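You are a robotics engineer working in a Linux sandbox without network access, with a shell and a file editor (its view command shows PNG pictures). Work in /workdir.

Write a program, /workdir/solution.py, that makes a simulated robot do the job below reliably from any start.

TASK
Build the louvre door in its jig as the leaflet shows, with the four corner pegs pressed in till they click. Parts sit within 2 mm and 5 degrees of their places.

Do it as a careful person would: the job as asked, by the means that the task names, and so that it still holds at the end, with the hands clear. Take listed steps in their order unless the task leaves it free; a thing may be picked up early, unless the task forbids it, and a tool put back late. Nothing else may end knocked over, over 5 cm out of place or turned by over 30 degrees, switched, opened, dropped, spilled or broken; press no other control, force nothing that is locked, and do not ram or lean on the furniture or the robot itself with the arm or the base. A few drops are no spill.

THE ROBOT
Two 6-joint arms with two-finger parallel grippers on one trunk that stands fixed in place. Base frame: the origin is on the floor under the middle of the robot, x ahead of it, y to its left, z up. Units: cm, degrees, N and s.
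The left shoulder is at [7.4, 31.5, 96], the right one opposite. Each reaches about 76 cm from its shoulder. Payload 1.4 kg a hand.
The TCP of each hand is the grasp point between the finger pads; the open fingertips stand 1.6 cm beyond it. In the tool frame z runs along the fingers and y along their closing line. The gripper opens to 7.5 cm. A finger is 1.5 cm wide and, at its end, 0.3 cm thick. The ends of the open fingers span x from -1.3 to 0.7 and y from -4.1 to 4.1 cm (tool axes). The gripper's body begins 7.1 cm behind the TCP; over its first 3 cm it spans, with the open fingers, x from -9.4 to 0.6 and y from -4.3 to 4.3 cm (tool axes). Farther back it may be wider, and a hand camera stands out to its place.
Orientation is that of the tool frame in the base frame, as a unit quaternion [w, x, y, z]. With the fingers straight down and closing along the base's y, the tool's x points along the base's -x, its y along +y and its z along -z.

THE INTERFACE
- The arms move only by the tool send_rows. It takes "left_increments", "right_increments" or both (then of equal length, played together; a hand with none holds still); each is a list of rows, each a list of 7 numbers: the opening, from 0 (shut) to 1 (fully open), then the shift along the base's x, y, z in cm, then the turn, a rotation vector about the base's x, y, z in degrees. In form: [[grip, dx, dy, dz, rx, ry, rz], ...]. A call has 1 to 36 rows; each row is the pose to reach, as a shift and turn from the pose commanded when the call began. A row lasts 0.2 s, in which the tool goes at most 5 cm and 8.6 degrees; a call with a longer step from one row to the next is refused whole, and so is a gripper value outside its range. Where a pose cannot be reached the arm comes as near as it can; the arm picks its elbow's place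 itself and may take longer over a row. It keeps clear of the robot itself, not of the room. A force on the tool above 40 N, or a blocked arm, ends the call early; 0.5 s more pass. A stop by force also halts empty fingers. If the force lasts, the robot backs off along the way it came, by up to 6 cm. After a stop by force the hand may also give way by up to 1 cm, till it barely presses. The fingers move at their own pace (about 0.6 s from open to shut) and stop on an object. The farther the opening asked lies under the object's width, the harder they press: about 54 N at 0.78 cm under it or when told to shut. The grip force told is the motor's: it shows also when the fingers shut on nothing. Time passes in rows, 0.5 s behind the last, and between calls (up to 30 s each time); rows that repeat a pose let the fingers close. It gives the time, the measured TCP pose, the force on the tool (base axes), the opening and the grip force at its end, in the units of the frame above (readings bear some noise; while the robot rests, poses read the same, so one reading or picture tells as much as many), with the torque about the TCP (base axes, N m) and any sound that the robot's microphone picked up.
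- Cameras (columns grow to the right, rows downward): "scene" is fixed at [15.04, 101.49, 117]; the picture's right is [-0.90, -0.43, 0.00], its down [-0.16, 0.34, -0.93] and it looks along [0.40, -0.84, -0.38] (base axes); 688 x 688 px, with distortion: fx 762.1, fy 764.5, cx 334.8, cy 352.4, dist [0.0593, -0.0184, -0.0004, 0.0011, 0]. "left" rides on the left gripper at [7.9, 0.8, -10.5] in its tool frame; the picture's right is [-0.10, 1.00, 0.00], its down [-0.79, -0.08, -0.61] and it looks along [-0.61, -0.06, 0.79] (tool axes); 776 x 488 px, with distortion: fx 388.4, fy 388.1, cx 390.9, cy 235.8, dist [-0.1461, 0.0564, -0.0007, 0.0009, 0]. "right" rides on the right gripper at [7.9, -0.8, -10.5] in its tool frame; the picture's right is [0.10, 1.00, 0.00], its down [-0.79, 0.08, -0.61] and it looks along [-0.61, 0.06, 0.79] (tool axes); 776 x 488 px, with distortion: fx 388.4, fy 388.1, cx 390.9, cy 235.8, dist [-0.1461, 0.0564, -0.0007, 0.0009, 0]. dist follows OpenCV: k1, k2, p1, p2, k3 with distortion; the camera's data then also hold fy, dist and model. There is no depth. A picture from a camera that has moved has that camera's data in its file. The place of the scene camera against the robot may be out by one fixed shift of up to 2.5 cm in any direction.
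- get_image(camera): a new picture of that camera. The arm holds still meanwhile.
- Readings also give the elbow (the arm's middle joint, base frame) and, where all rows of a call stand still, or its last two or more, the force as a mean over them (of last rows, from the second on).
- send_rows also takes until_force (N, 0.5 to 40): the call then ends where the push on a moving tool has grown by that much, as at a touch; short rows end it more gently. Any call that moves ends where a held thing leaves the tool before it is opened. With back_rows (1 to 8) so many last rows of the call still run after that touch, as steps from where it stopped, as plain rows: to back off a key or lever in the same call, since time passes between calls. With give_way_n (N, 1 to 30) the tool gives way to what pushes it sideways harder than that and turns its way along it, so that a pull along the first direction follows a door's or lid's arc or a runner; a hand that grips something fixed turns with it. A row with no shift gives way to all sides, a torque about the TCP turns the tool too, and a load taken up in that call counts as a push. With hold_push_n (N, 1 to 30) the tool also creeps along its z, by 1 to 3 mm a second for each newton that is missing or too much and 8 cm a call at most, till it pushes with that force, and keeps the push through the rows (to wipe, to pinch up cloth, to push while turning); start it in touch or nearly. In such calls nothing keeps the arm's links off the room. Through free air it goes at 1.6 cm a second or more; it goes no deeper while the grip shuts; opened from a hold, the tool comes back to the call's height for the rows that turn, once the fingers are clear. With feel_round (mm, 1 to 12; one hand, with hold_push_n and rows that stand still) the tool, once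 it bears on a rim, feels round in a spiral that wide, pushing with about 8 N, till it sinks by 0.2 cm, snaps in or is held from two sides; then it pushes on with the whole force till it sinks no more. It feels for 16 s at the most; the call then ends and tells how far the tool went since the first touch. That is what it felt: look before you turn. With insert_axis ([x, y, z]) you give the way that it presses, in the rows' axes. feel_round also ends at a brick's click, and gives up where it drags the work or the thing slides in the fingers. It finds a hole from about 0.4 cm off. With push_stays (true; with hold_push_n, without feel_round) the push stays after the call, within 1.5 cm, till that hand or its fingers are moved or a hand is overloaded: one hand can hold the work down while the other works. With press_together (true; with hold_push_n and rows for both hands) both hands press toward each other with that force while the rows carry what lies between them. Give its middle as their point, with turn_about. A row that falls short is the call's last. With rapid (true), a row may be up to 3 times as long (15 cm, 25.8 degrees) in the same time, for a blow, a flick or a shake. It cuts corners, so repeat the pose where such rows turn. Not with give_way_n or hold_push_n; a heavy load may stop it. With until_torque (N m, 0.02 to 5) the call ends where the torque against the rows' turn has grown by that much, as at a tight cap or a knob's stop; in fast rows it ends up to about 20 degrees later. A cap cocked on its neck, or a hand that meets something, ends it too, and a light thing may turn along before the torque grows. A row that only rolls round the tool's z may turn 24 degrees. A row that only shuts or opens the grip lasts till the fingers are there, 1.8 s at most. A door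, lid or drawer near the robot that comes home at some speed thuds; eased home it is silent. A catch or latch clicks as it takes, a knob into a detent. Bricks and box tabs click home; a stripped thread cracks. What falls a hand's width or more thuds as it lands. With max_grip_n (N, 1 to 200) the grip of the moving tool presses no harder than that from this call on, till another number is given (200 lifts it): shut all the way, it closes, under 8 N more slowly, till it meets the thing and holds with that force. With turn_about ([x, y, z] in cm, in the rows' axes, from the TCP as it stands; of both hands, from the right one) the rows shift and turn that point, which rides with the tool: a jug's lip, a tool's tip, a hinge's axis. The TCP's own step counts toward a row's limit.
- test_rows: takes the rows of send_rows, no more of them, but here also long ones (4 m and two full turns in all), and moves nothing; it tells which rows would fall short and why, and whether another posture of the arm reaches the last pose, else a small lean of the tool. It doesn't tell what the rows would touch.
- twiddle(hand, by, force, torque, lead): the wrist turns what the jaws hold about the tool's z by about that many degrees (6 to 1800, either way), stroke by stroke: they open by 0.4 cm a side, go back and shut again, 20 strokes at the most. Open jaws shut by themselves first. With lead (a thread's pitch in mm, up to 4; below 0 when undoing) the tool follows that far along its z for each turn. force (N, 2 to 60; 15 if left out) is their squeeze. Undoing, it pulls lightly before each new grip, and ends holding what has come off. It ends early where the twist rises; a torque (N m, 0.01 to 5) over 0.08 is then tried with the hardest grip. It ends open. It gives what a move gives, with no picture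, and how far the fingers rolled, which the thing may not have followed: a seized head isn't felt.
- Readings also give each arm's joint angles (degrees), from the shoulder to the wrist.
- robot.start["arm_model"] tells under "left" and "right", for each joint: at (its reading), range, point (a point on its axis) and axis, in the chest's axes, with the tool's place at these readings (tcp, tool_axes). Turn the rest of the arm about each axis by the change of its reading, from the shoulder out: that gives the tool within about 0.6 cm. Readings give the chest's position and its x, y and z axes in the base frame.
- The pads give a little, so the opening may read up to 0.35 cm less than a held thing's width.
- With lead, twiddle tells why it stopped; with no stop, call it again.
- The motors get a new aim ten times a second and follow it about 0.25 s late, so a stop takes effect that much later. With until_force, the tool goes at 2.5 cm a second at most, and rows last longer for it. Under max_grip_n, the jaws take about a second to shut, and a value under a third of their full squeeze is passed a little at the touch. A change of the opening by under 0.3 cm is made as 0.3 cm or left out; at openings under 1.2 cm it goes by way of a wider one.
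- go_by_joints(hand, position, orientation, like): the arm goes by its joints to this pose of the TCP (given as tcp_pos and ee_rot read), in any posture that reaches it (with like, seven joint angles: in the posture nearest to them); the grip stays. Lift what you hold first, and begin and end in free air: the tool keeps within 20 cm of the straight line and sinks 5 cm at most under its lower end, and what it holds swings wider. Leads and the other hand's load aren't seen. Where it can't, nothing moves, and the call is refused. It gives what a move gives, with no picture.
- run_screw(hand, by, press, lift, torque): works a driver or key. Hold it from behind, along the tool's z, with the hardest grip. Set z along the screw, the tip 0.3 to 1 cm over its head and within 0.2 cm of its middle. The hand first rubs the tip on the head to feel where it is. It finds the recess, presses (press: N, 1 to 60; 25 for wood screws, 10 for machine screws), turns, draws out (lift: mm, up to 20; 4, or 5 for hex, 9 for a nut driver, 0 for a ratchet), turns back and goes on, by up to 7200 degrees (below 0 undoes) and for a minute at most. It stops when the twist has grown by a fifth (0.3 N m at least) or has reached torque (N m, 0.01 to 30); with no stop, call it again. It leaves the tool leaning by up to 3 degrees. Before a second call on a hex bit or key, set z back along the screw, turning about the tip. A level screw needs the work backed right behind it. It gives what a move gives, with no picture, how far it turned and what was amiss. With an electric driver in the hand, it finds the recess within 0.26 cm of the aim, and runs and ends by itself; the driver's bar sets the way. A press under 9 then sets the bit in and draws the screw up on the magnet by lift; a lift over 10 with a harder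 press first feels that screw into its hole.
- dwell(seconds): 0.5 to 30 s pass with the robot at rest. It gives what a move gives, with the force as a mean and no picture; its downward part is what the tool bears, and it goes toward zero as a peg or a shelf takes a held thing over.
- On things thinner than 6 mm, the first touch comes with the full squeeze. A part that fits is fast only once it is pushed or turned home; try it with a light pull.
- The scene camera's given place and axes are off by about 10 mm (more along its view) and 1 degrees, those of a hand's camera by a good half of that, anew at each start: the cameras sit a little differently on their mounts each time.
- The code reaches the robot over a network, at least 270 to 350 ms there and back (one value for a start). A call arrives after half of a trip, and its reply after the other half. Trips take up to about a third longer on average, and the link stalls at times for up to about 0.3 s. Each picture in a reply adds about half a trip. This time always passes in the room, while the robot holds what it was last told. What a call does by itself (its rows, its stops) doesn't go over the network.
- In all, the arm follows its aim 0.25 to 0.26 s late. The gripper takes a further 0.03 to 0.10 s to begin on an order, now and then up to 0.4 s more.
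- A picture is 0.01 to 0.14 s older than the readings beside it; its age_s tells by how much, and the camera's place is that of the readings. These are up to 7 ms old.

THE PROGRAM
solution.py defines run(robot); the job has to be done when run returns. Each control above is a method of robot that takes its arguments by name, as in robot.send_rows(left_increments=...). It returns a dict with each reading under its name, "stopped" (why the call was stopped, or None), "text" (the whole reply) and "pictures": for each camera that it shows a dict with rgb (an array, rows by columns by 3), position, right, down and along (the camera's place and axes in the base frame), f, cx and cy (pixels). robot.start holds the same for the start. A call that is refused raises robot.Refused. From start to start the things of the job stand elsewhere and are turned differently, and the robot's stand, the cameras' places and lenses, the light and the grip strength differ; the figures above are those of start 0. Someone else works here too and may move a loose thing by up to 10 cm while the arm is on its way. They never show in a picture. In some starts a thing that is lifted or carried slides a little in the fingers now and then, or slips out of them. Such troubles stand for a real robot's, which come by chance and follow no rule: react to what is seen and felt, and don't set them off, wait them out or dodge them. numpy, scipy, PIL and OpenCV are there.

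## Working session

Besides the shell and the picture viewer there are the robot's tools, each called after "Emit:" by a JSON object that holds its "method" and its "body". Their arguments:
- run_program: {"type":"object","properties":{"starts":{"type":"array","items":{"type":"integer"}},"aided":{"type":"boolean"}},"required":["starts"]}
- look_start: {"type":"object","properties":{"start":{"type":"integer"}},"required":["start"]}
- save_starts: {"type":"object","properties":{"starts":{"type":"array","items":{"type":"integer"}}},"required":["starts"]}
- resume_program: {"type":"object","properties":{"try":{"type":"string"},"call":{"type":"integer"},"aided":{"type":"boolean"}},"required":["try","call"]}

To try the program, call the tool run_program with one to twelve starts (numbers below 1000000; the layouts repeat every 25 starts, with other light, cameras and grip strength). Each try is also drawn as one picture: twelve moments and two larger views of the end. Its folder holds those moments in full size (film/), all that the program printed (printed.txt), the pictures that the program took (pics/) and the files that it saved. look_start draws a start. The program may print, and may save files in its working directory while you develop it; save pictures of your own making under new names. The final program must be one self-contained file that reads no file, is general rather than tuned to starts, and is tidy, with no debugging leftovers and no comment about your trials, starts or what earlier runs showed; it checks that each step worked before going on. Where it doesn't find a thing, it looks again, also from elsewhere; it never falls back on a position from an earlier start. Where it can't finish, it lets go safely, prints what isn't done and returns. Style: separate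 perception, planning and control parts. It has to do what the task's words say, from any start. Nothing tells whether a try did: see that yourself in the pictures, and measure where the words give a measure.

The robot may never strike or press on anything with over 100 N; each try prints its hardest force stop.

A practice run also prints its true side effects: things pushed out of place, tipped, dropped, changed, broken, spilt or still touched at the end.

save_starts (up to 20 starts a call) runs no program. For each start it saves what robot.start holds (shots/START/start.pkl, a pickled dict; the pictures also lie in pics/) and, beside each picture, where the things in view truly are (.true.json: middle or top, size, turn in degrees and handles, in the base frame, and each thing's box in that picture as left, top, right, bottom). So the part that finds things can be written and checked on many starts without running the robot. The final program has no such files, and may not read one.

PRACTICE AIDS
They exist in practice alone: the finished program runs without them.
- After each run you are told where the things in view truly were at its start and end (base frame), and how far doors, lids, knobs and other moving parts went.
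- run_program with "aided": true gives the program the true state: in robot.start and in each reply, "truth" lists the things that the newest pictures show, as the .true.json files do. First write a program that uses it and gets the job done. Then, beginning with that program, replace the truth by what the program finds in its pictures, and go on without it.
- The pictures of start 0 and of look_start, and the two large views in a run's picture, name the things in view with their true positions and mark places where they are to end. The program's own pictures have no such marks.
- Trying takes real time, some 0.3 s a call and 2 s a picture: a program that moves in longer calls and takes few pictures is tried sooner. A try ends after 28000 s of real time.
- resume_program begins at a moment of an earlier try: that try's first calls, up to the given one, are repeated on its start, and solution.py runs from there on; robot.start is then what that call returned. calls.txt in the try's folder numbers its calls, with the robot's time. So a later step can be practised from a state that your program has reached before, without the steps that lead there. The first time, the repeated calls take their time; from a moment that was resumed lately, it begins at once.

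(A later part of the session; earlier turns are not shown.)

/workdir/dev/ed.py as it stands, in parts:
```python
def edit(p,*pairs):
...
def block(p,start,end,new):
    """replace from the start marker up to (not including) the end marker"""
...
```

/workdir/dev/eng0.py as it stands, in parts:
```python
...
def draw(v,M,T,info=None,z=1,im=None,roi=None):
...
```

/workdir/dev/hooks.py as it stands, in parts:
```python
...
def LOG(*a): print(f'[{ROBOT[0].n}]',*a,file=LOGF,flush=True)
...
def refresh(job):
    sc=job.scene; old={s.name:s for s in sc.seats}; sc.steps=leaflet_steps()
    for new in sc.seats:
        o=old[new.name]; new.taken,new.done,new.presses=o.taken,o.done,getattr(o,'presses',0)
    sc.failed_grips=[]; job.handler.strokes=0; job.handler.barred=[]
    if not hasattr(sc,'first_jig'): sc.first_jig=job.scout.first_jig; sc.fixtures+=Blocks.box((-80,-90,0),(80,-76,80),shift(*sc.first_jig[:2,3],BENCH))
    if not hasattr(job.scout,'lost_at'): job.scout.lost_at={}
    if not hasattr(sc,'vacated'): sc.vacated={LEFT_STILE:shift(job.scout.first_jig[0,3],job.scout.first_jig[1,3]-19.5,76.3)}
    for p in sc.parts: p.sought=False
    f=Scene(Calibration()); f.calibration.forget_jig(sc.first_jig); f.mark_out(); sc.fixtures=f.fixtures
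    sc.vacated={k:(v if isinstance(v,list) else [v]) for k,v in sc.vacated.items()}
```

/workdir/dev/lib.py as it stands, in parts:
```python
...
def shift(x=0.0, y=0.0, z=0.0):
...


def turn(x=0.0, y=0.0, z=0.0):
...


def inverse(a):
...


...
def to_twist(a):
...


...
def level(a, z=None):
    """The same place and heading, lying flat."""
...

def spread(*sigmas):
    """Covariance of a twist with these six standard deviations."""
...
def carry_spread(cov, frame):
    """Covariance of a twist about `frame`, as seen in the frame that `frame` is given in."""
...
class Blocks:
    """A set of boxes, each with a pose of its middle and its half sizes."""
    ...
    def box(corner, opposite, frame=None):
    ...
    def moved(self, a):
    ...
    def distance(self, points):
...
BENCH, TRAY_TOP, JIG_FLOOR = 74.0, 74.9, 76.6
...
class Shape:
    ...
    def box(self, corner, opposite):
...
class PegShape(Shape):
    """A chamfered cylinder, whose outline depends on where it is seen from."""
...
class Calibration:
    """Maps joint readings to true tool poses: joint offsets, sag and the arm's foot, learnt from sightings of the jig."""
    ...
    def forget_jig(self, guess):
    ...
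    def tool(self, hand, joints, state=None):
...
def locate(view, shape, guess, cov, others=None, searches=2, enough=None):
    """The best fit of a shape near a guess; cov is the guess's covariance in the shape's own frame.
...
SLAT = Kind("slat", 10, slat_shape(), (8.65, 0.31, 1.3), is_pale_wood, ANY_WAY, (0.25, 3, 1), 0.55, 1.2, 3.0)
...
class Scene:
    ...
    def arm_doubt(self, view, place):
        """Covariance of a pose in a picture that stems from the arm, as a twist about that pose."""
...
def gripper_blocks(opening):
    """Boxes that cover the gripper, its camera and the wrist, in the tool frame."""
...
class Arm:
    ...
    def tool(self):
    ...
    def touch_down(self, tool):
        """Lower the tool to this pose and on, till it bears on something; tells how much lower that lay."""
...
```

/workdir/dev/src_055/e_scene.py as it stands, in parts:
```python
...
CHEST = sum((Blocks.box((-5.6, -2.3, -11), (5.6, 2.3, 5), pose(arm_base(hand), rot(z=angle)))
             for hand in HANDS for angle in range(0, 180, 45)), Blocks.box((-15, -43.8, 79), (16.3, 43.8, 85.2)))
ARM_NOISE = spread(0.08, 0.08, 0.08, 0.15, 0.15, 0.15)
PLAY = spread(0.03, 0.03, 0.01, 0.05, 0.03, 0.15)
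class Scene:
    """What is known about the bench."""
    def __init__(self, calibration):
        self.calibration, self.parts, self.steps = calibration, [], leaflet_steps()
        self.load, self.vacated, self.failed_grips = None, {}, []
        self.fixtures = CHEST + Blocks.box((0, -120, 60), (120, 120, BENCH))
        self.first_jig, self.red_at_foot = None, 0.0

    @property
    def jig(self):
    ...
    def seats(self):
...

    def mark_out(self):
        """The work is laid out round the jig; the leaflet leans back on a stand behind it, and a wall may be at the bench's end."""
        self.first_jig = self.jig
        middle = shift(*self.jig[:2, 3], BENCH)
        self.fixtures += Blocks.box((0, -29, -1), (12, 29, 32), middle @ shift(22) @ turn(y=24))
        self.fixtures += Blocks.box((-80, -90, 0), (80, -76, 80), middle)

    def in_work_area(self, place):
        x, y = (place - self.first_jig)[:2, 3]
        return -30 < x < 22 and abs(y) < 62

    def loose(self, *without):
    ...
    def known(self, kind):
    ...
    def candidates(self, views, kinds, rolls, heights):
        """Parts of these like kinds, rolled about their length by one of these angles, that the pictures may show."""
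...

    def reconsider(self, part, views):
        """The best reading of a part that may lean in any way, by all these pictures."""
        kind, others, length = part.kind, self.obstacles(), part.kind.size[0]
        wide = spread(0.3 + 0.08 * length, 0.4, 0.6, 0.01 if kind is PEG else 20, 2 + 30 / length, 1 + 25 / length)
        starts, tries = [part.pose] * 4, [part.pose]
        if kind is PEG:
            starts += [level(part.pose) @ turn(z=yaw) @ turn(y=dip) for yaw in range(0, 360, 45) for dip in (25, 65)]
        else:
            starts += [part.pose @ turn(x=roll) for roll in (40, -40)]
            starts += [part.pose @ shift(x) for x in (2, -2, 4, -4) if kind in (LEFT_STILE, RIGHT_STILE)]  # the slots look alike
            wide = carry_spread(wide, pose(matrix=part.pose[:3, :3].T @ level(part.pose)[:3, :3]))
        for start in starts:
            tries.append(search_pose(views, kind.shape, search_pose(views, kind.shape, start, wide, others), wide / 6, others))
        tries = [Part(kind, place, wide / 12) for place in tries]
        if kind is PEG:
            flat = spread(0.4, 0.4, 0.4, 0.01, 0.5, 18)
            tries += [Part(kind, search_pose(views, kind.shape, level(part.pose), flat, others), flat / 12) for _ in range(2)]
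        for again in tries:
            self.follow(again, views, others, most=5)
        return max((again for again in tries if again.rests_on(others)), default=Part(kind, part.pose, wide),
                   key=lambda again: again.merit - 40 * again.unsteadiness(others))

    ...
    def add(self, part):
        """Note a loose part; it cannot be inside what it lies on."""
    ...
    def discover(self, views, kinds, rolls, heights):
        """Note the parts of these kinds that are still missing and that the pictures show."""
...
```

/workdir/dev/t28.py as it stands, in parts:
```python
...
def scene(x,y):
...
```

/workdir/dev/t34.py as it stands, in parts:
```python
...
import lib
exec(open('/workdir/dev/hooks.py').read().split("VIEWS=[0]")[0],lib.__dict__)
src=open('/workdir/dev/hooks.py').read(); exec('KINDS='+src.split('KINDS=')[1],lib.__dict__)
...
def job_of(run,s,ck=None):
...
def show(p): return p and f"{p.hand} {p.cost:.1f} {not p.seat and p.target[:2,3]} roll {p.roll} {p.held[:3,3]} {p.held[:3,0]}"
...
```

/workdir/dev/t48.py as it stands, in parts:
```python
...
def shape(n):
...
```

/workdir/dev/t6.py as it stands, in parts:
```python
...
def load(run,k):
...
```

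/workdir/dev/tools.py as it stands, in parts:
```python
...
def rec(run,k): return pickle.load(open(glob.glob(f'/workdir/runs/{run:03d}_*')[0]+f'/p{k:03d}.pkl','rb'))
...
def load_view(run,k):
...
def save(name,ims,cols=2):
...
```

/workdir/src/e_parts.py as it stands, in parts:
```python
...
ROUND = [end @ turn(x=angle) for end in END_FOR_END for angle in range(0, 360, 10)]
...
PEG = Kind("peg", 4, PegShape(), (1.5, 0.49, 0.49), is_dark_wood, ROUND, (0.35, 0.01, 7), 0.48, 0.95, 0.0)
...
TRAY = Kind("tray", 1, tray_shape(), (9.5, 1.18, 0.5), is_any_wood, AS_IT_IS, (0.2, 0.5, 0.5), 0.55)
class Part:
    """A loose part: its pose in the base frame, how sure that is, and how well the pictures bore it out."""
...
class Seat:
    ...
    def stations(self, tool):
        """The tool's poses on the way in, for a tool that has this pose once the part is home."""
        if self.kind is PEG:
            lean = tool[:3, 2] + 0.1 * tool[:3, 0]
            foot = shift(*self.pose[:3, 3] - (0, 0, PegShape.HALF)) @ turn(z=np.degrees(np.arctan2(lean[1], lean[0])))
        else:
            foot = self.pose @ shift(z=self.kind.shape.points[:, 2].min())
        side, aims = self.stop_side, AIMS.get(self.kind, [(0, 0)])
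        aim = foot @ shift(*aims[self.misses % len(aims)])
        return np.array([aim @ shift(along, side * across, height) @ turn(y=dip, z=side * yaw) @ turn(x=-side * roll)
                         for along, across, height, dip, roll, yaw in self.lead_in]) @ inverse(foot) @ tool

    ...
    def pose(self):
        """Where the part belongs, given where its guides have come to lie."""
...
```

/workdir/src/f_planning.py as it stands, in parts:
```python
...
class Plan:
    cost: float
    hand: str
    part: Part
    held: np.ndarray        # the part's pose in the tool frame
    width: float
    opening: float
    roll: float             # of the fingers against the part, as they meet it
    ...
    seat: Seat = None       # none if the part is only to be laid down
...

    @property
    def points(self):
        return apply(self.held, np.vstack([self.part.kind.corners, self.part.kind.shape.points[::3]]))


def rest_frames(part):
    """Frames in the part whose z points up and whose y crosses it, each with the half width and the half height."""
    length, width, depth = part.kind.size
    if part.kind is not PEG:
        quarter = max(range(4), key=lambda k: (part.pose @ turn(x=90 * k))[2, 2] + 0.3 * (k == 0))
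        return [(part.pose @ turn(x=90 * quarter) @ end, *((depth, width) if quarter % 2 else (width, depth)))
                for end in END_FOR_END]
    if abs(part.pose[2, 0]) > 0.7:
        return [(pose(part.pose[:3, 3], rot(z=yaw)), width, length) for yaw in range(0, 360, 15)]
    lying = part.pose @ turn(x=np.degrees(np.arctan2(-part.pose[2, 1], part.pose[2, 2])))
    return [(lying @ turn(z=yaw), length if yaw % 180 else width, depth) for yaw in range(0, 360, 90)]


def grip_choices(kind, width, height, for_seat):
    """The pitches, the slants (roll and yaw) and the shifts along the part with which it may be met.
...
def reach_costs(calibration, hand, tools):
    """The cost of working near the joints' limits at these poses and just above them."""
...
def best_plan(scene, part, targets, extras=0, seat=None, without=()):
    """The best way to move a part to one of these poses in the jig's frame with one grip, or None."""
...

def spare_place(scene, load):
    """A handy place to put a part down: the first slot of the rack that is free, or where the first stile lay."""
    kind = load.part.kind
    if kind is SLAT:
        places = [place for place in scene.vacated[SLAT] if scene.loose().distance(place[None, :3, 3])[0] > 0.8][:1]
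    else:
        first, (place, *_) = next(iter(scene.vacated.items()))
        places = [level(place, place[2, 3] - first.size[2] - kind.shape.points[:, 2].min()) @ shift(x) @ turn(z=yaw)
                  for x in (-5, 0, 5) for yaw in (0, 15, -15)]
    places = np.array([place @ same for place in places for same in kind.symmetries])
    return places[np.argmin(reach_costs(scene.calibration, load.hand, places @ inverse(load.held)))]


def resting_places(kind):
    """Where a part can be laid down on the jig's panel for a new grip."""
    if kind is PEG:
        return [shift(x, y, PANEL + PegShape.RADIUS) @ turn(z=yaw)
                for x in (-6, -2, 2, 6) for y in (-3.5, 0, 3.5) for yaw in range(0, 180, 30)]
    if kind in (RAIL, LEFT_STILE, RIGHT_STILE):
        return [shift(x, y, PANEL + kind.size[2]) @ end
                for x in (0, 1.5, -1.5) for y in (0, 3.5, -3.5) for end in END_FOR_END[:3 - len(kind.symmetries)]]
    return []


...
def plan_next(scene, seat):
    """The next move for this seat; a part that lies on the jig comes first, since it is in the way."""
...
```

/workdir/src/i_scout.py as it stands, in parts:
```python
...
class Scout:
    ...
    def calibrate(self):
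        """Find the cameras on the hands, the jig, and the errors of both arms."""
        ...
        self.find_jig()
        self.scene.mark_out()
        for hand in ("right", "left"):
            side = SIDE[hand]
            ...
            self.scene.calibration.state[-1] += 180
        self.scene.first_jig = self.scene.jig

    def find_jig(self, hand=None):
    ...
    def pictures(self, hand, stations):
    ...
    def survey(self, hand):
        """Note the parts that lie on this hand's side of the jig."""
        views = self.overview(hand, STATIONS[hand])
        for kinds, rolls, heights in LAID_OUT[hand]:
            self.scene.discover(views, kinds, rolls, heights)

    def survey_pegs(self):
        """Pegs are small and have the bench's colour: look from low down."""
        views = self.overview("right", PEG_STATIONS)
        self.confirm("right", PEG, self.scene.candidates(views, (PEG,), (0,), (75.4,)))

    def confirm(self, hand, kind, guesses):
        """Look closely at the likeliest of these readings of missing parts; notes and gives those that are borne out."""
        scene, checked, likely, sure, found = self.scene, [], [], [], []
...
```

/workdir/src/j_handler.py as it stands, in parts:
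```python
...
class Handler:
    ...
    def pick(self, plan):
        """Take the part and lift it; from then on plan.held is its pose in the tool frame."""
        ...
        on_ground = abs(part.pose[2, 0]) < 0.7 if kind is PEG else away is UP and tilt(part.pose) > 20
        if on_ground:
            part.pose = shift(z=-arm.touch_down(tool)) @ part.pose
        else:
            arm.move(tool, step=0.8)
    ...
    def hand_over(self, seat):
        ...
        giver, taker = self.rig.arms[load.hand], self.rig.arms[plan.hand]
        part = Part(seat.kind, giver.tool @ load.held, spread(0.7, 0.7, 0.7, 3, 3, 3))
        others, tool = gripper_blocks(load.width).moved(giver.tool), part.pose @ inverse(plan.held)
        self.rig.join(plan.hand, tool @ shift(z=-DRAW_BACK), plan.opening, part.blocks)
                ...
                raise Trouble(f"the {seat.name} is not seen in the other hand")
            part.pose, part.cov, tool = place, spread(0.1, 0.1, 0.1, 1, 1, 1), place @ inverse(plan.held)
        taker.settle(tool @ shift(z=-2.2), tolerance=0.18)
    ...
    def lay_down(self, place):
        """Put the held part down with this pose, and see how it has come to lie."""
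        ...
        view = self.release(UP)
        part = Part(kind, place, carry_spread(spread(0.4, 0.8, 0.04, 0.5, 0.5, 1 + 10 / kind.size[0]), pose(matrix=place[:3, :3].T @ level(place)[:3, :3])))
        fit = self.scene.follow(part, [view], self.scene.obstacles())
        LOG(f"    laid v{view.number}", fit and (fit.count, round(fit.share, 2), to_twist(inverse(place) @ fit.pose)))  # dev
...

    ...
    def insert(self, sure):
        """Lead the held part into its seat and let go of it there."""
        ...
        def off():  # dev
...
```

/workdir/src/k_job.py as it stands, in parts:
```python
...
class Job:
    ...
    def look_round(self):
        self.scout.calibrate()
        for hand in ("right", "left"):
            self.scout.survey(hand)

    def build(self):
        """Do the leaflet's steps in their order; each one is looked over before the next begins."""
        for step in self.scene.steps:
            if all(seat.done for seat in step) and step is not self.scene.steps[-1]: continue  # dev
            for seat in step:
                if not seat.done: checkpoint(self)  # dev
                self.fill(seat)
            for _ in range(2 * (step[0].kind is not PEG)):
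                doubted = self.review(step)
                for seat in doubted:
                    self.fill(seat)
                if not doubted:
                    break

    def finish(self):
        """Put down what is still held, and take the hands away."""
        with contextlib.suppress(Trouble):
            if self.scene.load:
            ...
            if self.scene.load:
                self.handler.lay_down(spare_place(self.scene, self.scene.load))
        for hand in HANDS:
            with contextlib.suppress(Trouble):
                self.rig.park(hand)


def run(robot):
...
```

View /tmp/a.png

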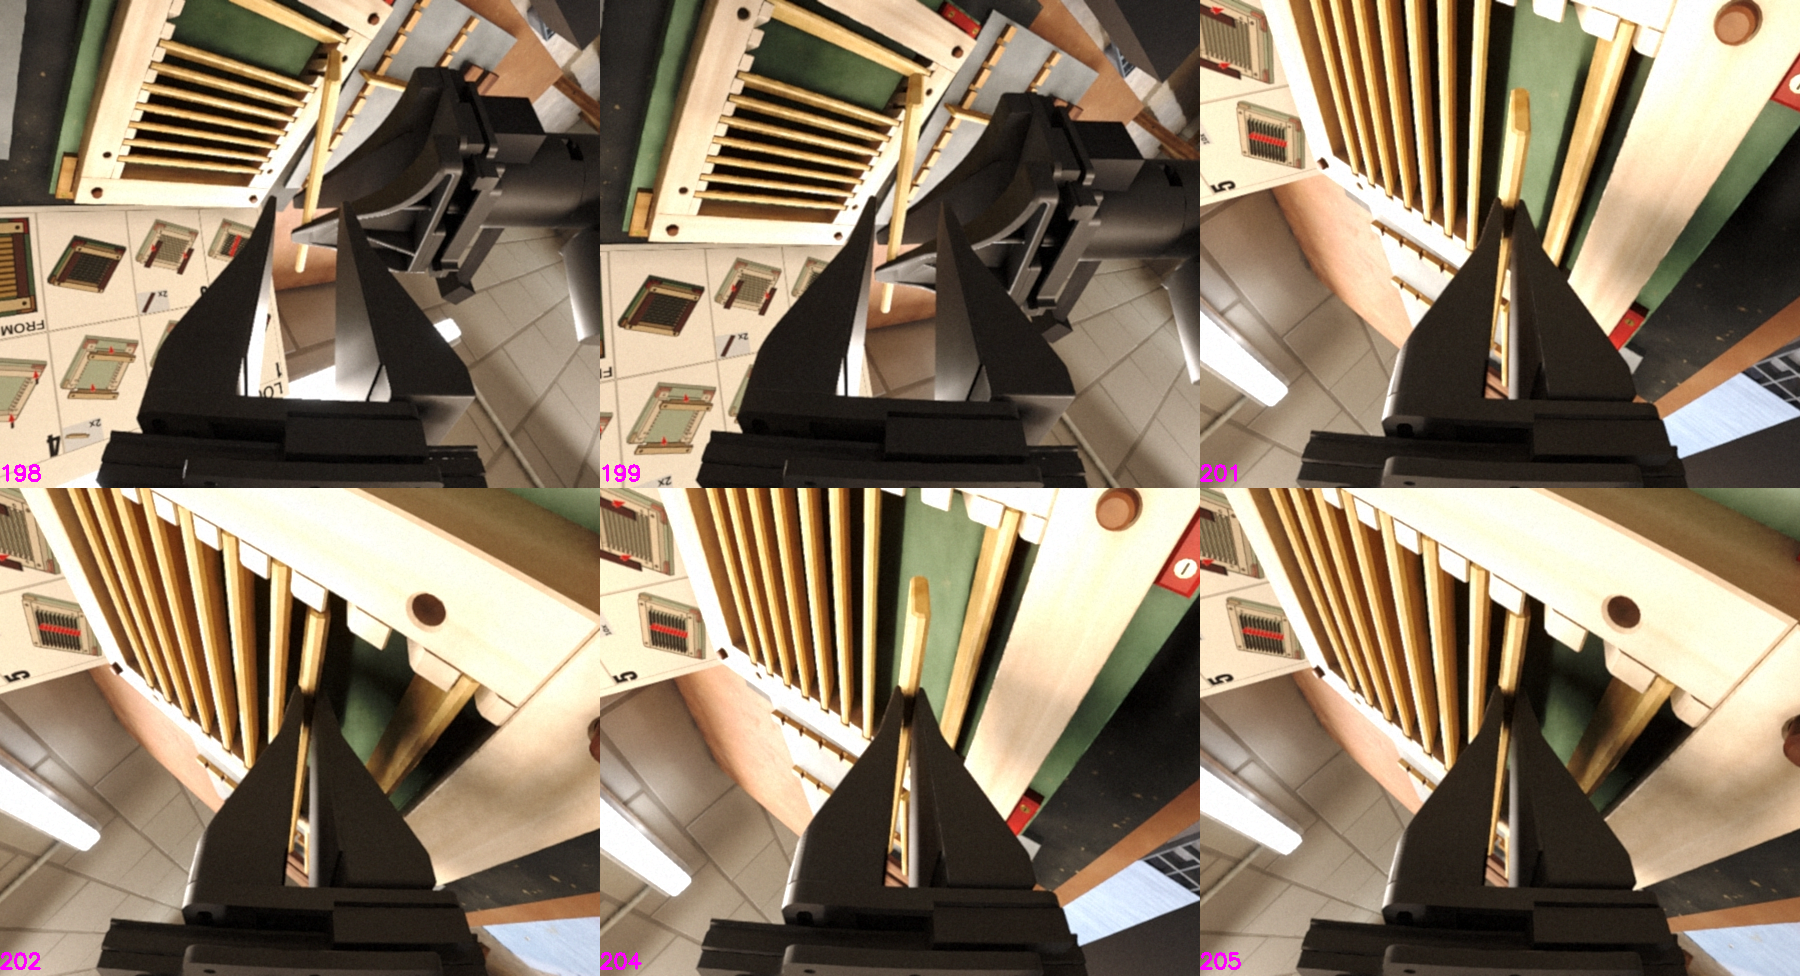

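```bash
cd /workdir; for f in runs/0*/log.txt; do grep -A22 "== hand over" $f | grep "hand over\|part v\|held v\|DEPTH\|either" | sed "s|^|${f:5:12} |; s/  */ /g" | cut -c1-150 | head -8; done
```

```text
033_start76/ [983] == hand over 4.8 [43.09 -4.62 95.69] [ 0.08 -0.65 -0.75] [ 0.32 0.39 -0.86] held [-5.2 0. 3.94] [ 0.91 -0. -0.42]
033_start76/ [987] either 26 0.63 34 0.85 gain 13 [ 0.2 -0.07 0.11 3.1 0.56 -0.92]
033_start76/ [987] held v2 n=34 s=0.85 [ 0.2 -0.07 0.11 3.1 0.56 -0.92] SLID
033_start76/ [990] either 61 0.75 61 0.75 gain 0 [-0.3 -0.07 -0.32 1.03 0.97 0.25]
033_start76/ [990] part v3 61 0.75 [-0.3 -0.07 -0.32 1.02 0.96 0.25]
033_start76/ [992] either 62 0.76 63 0.77 gain 2 [-0.02 0. 0.01 0.22 0.1 -0.14]
033_start76/ [992] part v4 62 0.76 [-0.02 0. 0.01 0.21 0.09 -0.13]
033_start76/ [1003] either 47 0.80 51 0.89 gain 8 [ 0.36 0.02 0.26 -0.81 -0.7 -0.21]
035_start84/ [898] == hand over 5.8 [38.01 -2.33 96.39] [ 0.24 -0.96 -0.17] [-0.03 0.96 -0.29] held [-4.11 0. 3.43] [-0.91 0. 0.42]
035_start84/ [902] either 41 0.95 41 0.95 gain 0 [ 0.02 -0.01 -0.12 -0.16 -0.9 -0.08]
035_start84/ [902] held v75 n=41 s=0.95 [ 0.02 -0.01 -0.04 -0.02 -0.33 -0.06] 
035_start84/ [905] either 68 0.86 68 0.85 gain -1 [-0.3 0.07 -0.26 -3.12 0.39 0.58]
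035_start84/ [905] part v76 68 0.86 [-0.31 0.07 -0.25 -3. 0.41 0.58]
035_start84/ [907] either 71 0.89 71 0.89 gain 0 [-0. -0.03 0.01 -0.7 -0.02 -0.17]
035_start84/ [907] part v77 71 0.89 [-0.01 -0.02 0.02 -0.69 -0.01 -0.17]
035_start84/ [918] either 52 0.87 50 0.82 gain -4 [-0.02 0.01 -0.11 -0.14 -0.31 -0.02]
036_start126 [846] == hand over 5.6 [43.42 -1.38 94.51] [ 0.2 -0.71 -0.68] [ 0.43 0.26 -0.86] held [-5.2 0. 3.94] [ 0.91 -0. -0.42]
036_start126 [850] either 40 0.93 41 0.95 gain 2 [-0.14 -0.02 0.14 -0.12 -0.21 -0.27]
036_start126 [850] held v202 n=40 s=0.93 [-0.09 -0.01 0.12 -0.06 -0.27 -0.2 ] 
036_start126 [853] either 70 0.85 70 0.85 gain 0 [-0.07 -0.01 -0.34 0.52 0.66 0.03]
036_start126 [853] part v203 70 0.85 [-0.07 -0.01 -0.34 0.52 0.65 0.03]
036_start126 [855] either 71 0.87 71 0.87 gain 0 [ 0.03 0. 0.04 0.07 -0.03 -0.13]
036_start126 [855] part v204 71 0.87 [ 0.03 0. 0.03 0.07 -0.02 -0.14]
036_start126 [867] either 48 0.81 45 0.79 gain -4 [ 0.06 0.02 0.17 -0.7 -0.17 -0.05]
044_start158 [840] == hand over 4.2 [36.04 -4.25 96.66] [ 0.48 -0.7 -0.52] [ 0.09 0.61 -0.79] held [-2.71 0. 2.91] [ 0.94 -0. -0.34]
044_start158 [845] either 60 0.92 64 0.96 gain 5 [-0.01 0.01 0.01 0.37 -0.07 1.22]
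044_start158 [845] held v13 n=60 s=0.92 [-0.02 -0.01 0.01 0.15 -0.09 0.18] 
044_start158 [848] either 92 0.68 102 0.70 gain 10 [-1.06 0.19 0.55 -3.18 1.8 0.86]
044_start158 [848] part v14 92 0.68 [ 0.31 0.01 0.1 5.32 -0.64 1.05]
044_start158 [850] either 105 0.71 106 0.72 gain 2 [ 0.07 -0.04 -0.1 -0.24 0.64 -0.03]
044_start158 [850] part v15 105 0.71 [ 0.03 -0.04 -0.06 -0.22 0.52 -0.03]
044_start158 [861] either 58 0.78 61 0.82 gain 5 [ 0.07 -0.01 -0.16 -0.59 -0.25 -0.01]
047_start199 [919] == hand over 4.6 [38.7 2.01 94.51] [ 0.47 -0.58 -0.67] [-0.01 0.71 -0.7 ] held [-3.44 0. 4.05] [ 0.87 -0. -0.5 ]
047_start199 [924] either 57 0.89 59 0.91 gain 3 [ 0.11 -0.18 -0. 0.33 0.14 -0.01]
047_start199 [924] held v219 n=57 s=0.89 [-0. -0.1 -0. 0.14 0.14 0.13] 
047_start199 [927] either 102 0.73 102 0.73 gain 0 [0.43 0.09 0.09 3.76 0.16 0.38]
047_start199 [927] part v220 102 0.73 [0.42 0.09 0.09 3.78 0.15 0.38]
047_start199 [929] either 107 0.75 107 0.75 gain 0 [-0.05 -0.01 -0.04 0.05 -0.15 0.07]
047_start199 [929] part v221 107 0.75 [-0.05 -0.01 -0.04 0.02 -0.15 0.06]
047_start199 [940] either 43 0.62 46 0.69 gain 6 [ 0.05 -0.03 -0.13 -0.38 0.13 0.07]
051_start201 [782] == hand over 5.7 [42.66 -4.12 97.56] [ 0.21 -0.66 -0.72] [ 0.4 0.39 -0.83] held [-4.95 0. 4.42] [ 0.87 -0. -0.5 ]
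051_start201 [786] either 33 0.65 36 0.73 gain 6 [-0.39 -0.04 0.05 2.18 -0.12 -0.63]
051_start201 [786] held v184 n=36 s=0.73 [-0.39 -0.04 0.05 2.18 -0.12 -0.63] SLID
051_start201 [789] either 64 0.81 65 0.82 gain 2 [-0.48 0.11 -0.49 1. 0.89 0.25]
051_start201 [789] part v185 64 0.81 [-0.47 0.11 -0.48 1.01 0.87 0.26]
051_start201 [791] either 52 0.79 52 0.79 gain 0 [-0.04 -0.08 0.13 -0.08 0.02 0.08]
051_start201 [791] part v186 52 0.79 [-0.05 -0.08 0.13 -0.07 0.04 0.07]
051_start201 [802] either 41 0.75 41 0.77 gain 1 [ 0.2 -0. 0.22 -0.81 -0.1 0.11]
057_start226 [803] == hand over 4.1 [34.1 -1.72 94.09] [ 0.12 -0.59 -0.79] [ 0.43 0.51 -0.74] held [-3.58 0. 3.8 ] [ 0.87 -0. -0.5 ]
057_start226 [807] either 36 0.82 38 0.84 gain 3 [ 0.19 -0.04 -0.04 1.96 0.32 -0.48]
057_start226 [807] held v186 n=36 s=0.82 [ 0.05 -0.02 0.01 0.59 0.45 -0.58] 
057_start226 [810] either 71 0.73 71 0.73 gain 0 [-0.71 -0.15 -0.61 0.8 1.03 -0.04]
057_start226 [810] part v187 71 0.73 [-0.7 -0.15 -0.6 0.78 1.01 -0.03]
057_start226 [812] either 60 0.68 58 0.66 gain -3 [ 0.05 0.07 0.09 0.38 -0.14 -0.31]
057_start226 [812] part v188 60 0.68 [ 0.05 0.07 0.09 0.4 -0.13 -0.36]
057_start226 [823] either 49 0.79 52 0.90 gain 7 [ 0.45 -0. 0.39 -0.36 -0.7 -0.05]
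060_start281 [762] == hand over 4.1 [35.77 -0.04 95.83] [ 0.53 -0.7 -0.49] [ 0.05 0.57 -0.82] held [-3.84 0. 3.32] [-0.94 0. 0.34]
060_start281 [766] either 53 0.80 57 0.76 gain 1 [-0.05 0.12 -0.07 0.01 -0.58 3.02]
060_start281 [766] held v197 n=53 s=0.80 [-0.2 -0.11 0.04 -0.12 0.06 -0.34] 
060_start281 [769] either 76 0.59 87 0.58 gain 4 [-1.46 0.6 1.27 4.62 4.03 0.15]
060_start281 [769] part v198 76 0.59 [-0.89 0.72 0.15 1.25 5.65 0.78]
060_start281 [771] either 83 0.58 88 0.62 gain 9 [ 0.67 0.01 -0.22 1.23 -0.38 -0.41]
060_start281 [771] part v199 83 0.58 [ 0.49 0. -0.02 1.57 0.02 -0.44]
060_start281 [782] either 38 0.60 41 0.66 gain 5 [ 0.31 -0.04 0.18 -0.09 -6.29 -0.12]
060_start284 [785] == hand over 4.7 [43.62 -4.58 97.42] [ 0.16 -0.99 -0.04] [ 0.27 0.93 -0.23] held [-3.78 0. 3.44] [ 0.91 -0. -0.42]
060_start284 [790] either 18 0.78 21 0.88 gain 4 [-0.2 0.01 0.03 -1.93 -2.62 -0.18]
060_start284 [790] held v187 n=18 s=0.78 [-0.07 -0. 0.04 0.02 -0.15 0.12] 
060_start284 [793] either 79 0.83 81 0.84 gain 3 [-0.14 -0.01 -0.91 0.72 -1.78 -0.4 ]
060_start284 [793] part v188 79 0.83 [ 0.23 -0.02 -0.53 -0.03 -2.85 -0.46]
060_start284 [795] either 75 0.78 75 0.78 gain 0 [-0.04 0.03 -0. 0.44 -0.02 -0.12]
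060_start284 [795] part v189 75 0.78 [-0.04 0.03 -0.01 0.44 -0.02 -0.12]
060_start284 [806] either 60 0.82 59 0.81 gain -2 [-0.09 -0. 0.13 -0.12 0.24 -0.02]
```

```bash
cd /workdir/dev; cat > t90.py <<'E'
from t34 import *
ims=[]
for r,s,k in ((60,281,197),(60,284,187),(57,226,186),(47,199,219),(51,201,184)):
    g=load_view((r,s),k); v=load_view((r,s),k+1); sc=job_of(r,s).scene; P=g.tool@g.rec['load']
    if s==281: P=g.tool@shift(z=-0.75)@g.rec['load']
    others=gripper_blocks(2.6).moved(g.tool)
    print(s,np.sqrt(np.diag(sc.arm_doubt(v,P))))
    for cov in (spread(.7,.7,.7,3,3,3),spread(.6,.4,.5,4,1,1.5)):
      for _ in range(2):
        f=locate(v,SLAT.shape,P,cov+sc.arm_doubt(v,P),others,enough=0.55); print('  ',f.count,round(f.share,2),to_twist(inverse(P)@f.pose))
      if s in(281,284): ims.append(draw(v,SLAT.shape,f.pose,f,z=3,others=others)[0:900,1000:1450])
save('/tmp/a.png',ims,4)
E
python t90.py
```

```text
281 [0.14 0.14 0.13 0.22 0.24 0.24]
   77 0.6 [-0.97 -0.12  0.09  1.06  5.83  0.49]
   78 0.61 [-0.95 -0.12  0.05  1.03  5.9   0.42]
   82 0.6 [-0.   -0.1  -0.1   2.29 -0.35 -0.72]
   82 0.6 [-0.   -0.1  -0.1   2.29 -0.35 -0.72]
284 [0.14 0.14 0.14 0.25 0.25 0.26]
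   68 0.52 [ 2.02  2.22 -1.6  -2.6   2.28 -7.63]
   69 0.5 [ 1.22 -1.96 -1.81  3.09 -2.33 -0.22]
   69 0.49 [  0.6   -2.    -0.84 -14.08   0.27  -1.69]
   63 0.41 [ 0.84 -1.33 -0.31  1.49 -0.66 -2.72]
226 [0.15 0.16 0.2  0.28 0.32 0.26]
   68 0.5 [-0.22  1.25 -0.94  1.43 -1.26 -0.72]
   68 0.5 [-0.22  1.25 -0.94  1.43 -1.27 -0.72]
   68 0.5 [-0.29  1.25 -0.98  1.49 -1.02 -0.71]
   62 0.46 [-0.04  1.23 -0.59  1.39  0.03 -0.69]
199 [0.13 0.14 0.13 0.24 0.24 0.24]
   102 0.73 [ 0.41 -0.    0.09  3.91  0.28  0.51]
   102 0.73 [ 0.41 -0.    0.09  3.91  0.29  0.51]
   102 0.73 [ 0.41 -0.    0.09  3.98  0.26  0.51]
   102 0.73 [ 0.41 -0.    0.1   3.99  0.26  0.51]
201 [0.15 0.17 0.18 0.3  0.27 0.25]
   75 0.56 [ 0.83  1.52  0.58  7.15 -0.23 -0.53]
   75 0.59 [-0.26 -1.84  0.1  -8.61  2.84 -0.86]
   65 0.46 [ 0.57  1.44  0.29  1.93  0.02 -0.49]
   69 0.49 [ 0.32  1.44  0.3   2.07 -0.46 -0.5 ]
```

View /tmp/a.png

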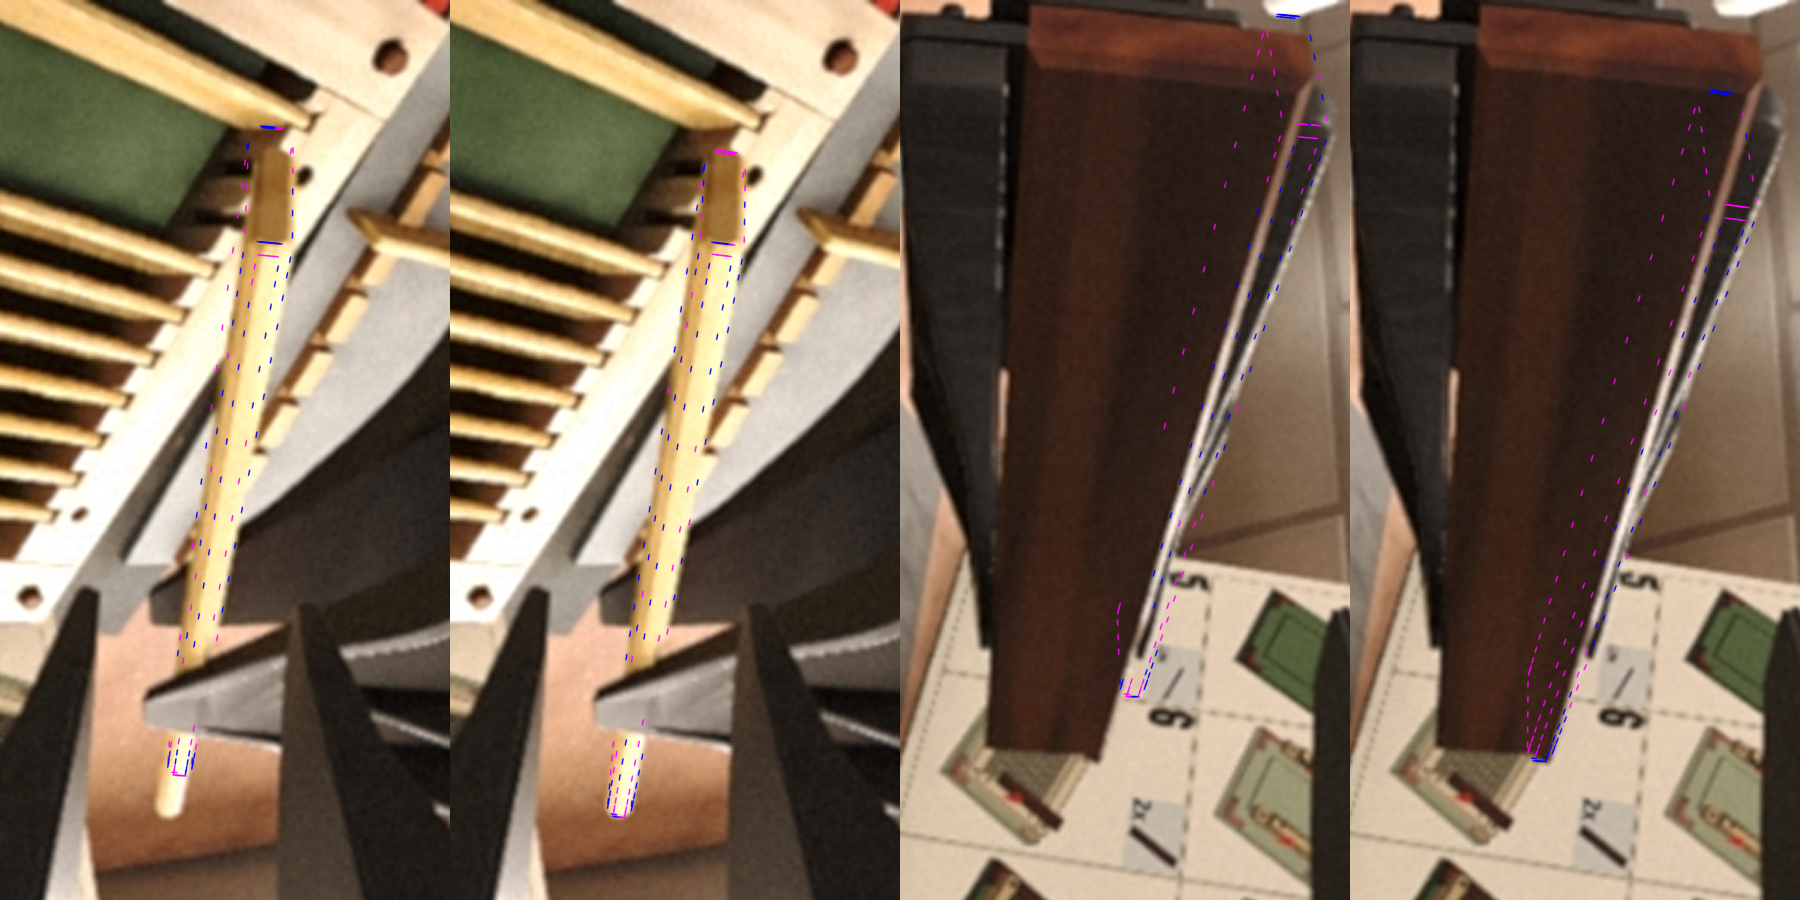

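```bash
cd /workdir; cp -r src dev/src_060; python - <<'E'
import sys; sys.path.insert(0,'dev')
from ed import edit, block
edit('src/j_handler.py',
("""        if on_ground:
            part.pose = shift(z=-arm.touch_down(tool)) @ part.pose
""","""        if on_ground:  # the ground tells the height, unless it is far lower: a long part may bridge a gap
            lower = arm.touch_down(tool)
            part.pose = shift(z=-lower * (kind is PEG or lower < 0.5)) @ part.pose
"""),
("""        part = Part(seat.kind, giver.tool @ load.held, spread(0.7, 0.7, 0.7, 3, 3, 3))
""","""        swivel = carry_spread(spread(0, 0, 0, 0, 1.8, 0), inverse(load.held) @ shift(z=1.0))
        part = Part(seat.kind, giver.tool @ load.held, spread(0.5, 0.5, 0.5, 4, 0.9, 0.9) + swivel)
"""),
("spread(0.1, 0.1, 0.1, 1, 1, 1), place","spread(0.1, 0.1, 0.1, 1, 0.6, 0.6), place"),
("""        part = Part(kind, place, carry_spread(spread(0.4, 0.8, 0.04, 0.5, 0.5, 1 + 10 / kind.size[0]), pose(matrix=place[:3, :3].T @ level(place)[:3, :3])))
""","""        cov = spread(0.4, 0.8, 0.04, 0.5, 0.5, 1 + 10 / kind.size[0])
        part = Part(kind, place, carry_spread(cov, inverse(place) @ level(place)))
"""))
block('src/f_planning.py','def spare_place','def resting_places','''def spare_place(scene, load):
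    """A handy place to put a part down: the first slot of the rack that is free and in reach, or where the first stile lay."""
    kind, (first, (place, *_)) = load.part.kind, next(iter(scene.vacated.items()))
    floor = level(place, place[2, 3] - first.size[2] + kind.underside)
    slots = [[slot] for slot in scene.vacated.get(SLAT, ()) if kind is SLAT and abs(slot[2, 2]) > 0.95
             and scene.loose().distance(slot[None, :3, 3])[0] > 0.8]
    for choices in slots + [[floor @ shift(x) @ turn(z=yaw) for x in (-5, 0, 5) for yaw in (0, 15, -15)]]:
        places = np.array([choice @ same for choice in choices for same in kind.symmetries])
        costs = reach_costs(scene.calibration, load.hand, places @ inverse(load.held))
        if costs.min() < np.inf:
            break
    return places[costs.argmin()]


def plan_to_bench(scene, peg):
    """The best way to lay a peg on the bench beside the tray, clear of the other pegs; or None."""
    places = [level(tray.pose @ shift(x, -6), BENCH + PegShape.RADIUS) @ turn(z=yaw)
              for tray in scene.known(TRAY) for x in (-7, -3.5, 0, 3.5) for yaw in (60, 90, 120)]
    places = [place for place in places if scene.loose().distance(place[None, :3, 3])[0] > 3.5]
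    return best_plan(scene, peg, [inverse(scene.jig) @ place @ same for place in places for same in ROUND]) if places else None


''')
edit('src/e_parts.py',("""    @property
    def corners(self):""","""    @property
    def underside(self):
        \"\"\"How far it reaches below its middle.\"\"\"
        return -self.shape.points[:, 2].min(initial=-self.size[2])

    @property
    def corners(self):"""),
("foot = self.pose @ shift(z=self.kind.shape.points[:, 2].min())","foot = self.pose @ shift(z=-self.kind.underside)"))
edit('src/e_scene.py',
("""        self.fixtures = CHEST + Blocks.box((0, -120, 60), (120, 120, BENCH))
        self.first_jig, self.red_at_foot = None, 0.0
""","""        self.first_jig, self.red_at_foot, self.leaflet_side = None, 0.0, LEAFLET_SIDES[0]
"""),
("""    def mark_out(self):
        \"\"\"The work is laid out round the jig; the leaflet leans back on a stand behind it, and a wall may be at the bench's end.\"\"\"
        self.first_jig = self.jig
        middle = shift(*self.jig[:2, 3], BENCH)
        self.fixtures += Blocks.box((0, -29, -1), (12, 29, 32), middle @ shift(22) @ turn(y=24))
        self.fixtures += Blocks.box((-80, -90, 0), (80, -76, 80), middle)

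    def in_work_area(self, place):
        x, y = (place - self.first_jig)[:2, 3]
        return -30 < x < 22 and abs(y) < 62
""","""    @property
    def fixtures(self):
        \"\"\"The work is laid out round the jig: the leaflet leans back behind it, and a wall may be at the bench's end.\"\"\"
        fixtures = CHEST + Blocks.box((0, -120, 60), (120, 120, BENCH))
        if self.first_jig is not None:
            middle = shift(*self.first_jig[:2, 3], BENCH)
            fixtures += Blocks.box((0, -self.leaflet_side, -1), (12, self.leaflet_side, 32), middle @ shift(22) @ turn(y=24))
            fixtures += Blocks.box((-80, -90, 0), (80, -76, 80), middle)
        return fixtures

    def in_work_area(self, place):
        x, y = (place - self.first_jig)[:2, 3]
        return -30 < x < (22 if abs(y) < self.leaflet_side else 30) and abs(y) < 62

    def on_brink(self, peg):
        \"\"\"Whether a peg lies along the very end of the tray, from where a touch sends it rolling far off.\"\"\"
        places = [inverse(tray.pose) @ peg.pose for tray in self.known(TRAY)]
        return any(16.1 < abs(place[0, 3]) < 17 and -2 < place[1, 3] < 27 and abs(place[1, 0]) > 0.9 for place in places)
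"""),
("""ARM_NOISE = spread(""","""LEAFLET_SIDES = 29, 24  # how far the leaflet may reach from the jig's middle, and how far it mostly does
ARM_NOISE = spread("""),
("wide = carry_spread(wide, pose(matrix=part.pose[:3, :3].T @ level(part.pose)[:3, :3]))","wide = carry_spread(wide, inverse(part.pose) @ level(part.pose))"))
edit('src/i_scout.py',("        self.scene.mark_out()\n","        self.scene.first_jig = self.scene.jig\n"),
("""        \"\"\"Note the parts that lie on this hand's side of the jig.\"\"\"
""","""        \"\"\"Note the parts that lie on this hand's side of the jig; gives the pictures.\"\"\"
"""),
("""            self.scene.discover(views, kinds, rolls, heights)
""","""            self.scene.discover(views, kinds, rolls, heights)
        return views

    def pegs_on_brink(self, views):
        guesses = [peg for peg in self.scene.lying_pegs(views) if peg.merit > 25]
        if not any(map(self.scene.on_brink, guesses)):
            return []
        return list(filter(self.scene.on_brink, self.confirm("right", PEG, guesses)))
"""),
("""        self.confirm("right", PEG, self.scene.candidates(views, (PEG,), (0,), (75.4,)))
""","""        for self.scene.leaflet_side in LEAFLET_SIDES:
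            if self.confirm("right", PEG, self.scene.lying_pegs(views)):
                break
"""))
edit('src/e_scene.py',("""    def reconsider(self""","""    def lying_pegs(self, views):
        return self.candidates(views, (PEG,), (0,), (TRAY_TOP + PegShape.RADIUS,))

    def reconsider(self"""))
edit('src/k_job.py',("""        self.scout.calibrate()
        for hand in ("right", "left"):
            self.scout.survey(hand)
""","""        self.scout.calibrate()
        views = self.scout.survey("right")
        self.scout.survey("left")
        for peg in self.scout.pegs_on_brink(views):
            self.secure(peg)

    def secure(self, peg):
        \"\"\"Lay a peg that is about to roll away on the bench; if that fails, it is looked for in its turn.\"\"\"
        plan = plan_to_bench(self.scene, peg)
        LOG("== secure", plan and (plan.cost, plan.roll, plan.held[:3, 3], plan.held[:3, 0], (self.scene.jig @ plan.target)[:3, 3]))  # dev
        with contextlib.suppress(Trouble):
            if plan:
                self.handler.pick(plan)
                peg.pose = self.scene.jig @ plan.target
        self.empty_hands()
        self.scene.vacated.clear()
"""),
("""    def finish(self):
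        \"\"\"Put down what is still held, and take the hands away.\"\"\"
""","""    def empty_hands(self):
"""),
("""                self.handler.lay_down(spare_place(self.scene, self.scene.load))
""","""                self.handler.lay_down(spare_place(self.scene, self.scene.load))

    def finish(self):
        \"\"\"Put down what is still held, and take the hands away.\"\"\"
        self.empty_hands()
"""))
edit('dev/hooks.py',("    f=Scene(Calibration()); f.calibration.forget_jig(sc.first_jig); f.mark_out(); sc.fixtures=f.fixtures\n","    sc.leaflet_side=29\n"),
("    if not hasattr(sc,'first_jig'): sc.first_jig=job.scout.first_jig; sc.fixtures+=Blocks.box((-80,-90,0),(80,-76,80),shift(*sc.first_jig[:2,3],BENCH))\n",""))
E
dev/build.sh; python dev/chk.py; cd dev; cat > t91.py <<'E'
from t34 import *
r,s=60,279
j=job_of(r,s,53); lib.refresh(j); sc=j.scene; V=[load_view((r,s),k) for k in range(13,21)]
P=max((p for p in sc.lying_pegs(V) if sc.on_brink(p)),key=lambda p:p.merit); sc.add(P); t=time.time(); p=plan_to_bench(sc,P); print(P.pose[:3,3],show(p),time.time()-t, p and (sc.jig@p.target)[:3,3],(P.pose@inverse(p.held))[:3,:3])
j=job_of(r,s,468); lib.refresh(j); sc=j.scene; V=[load_view((r,s),k) for k in range(113,123)]
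for sc.leaflet_side in (29,24):
    C=sorted(sc.lying_pegs(V),key=lambda p:-p.merit)[:3]
    for P in C: print(P.pose[:3,3],round(P.share,2),round(P.merit))
    sc.parts.append(C[0]); print(show(plan_next(sc,sc.seats[7]))); sc.parts.pop()
E
python t91.py
```

```text
undefined checkpoint in buildTraceback (most recent call last):
  File "/workdir/dev/t91.py", line 4, in <module>
    P=max((p for p in sc.lying_pegs(V) if sc.on_brink(p)),key=lambda p:p.merit); sc.add(P); t=time.time(); p=plan_to_bench(sc,P); print(P.pose[:3,3],show(p),time.time()-t, p and (sc.jig@p.target)[:3,3],(P.pose@inverse(p.held))[:3,:3])
                                                                                                                                                                                                                          ^^^^^^
AttributeError: 'NoneType' object has no attribute 'held'
```

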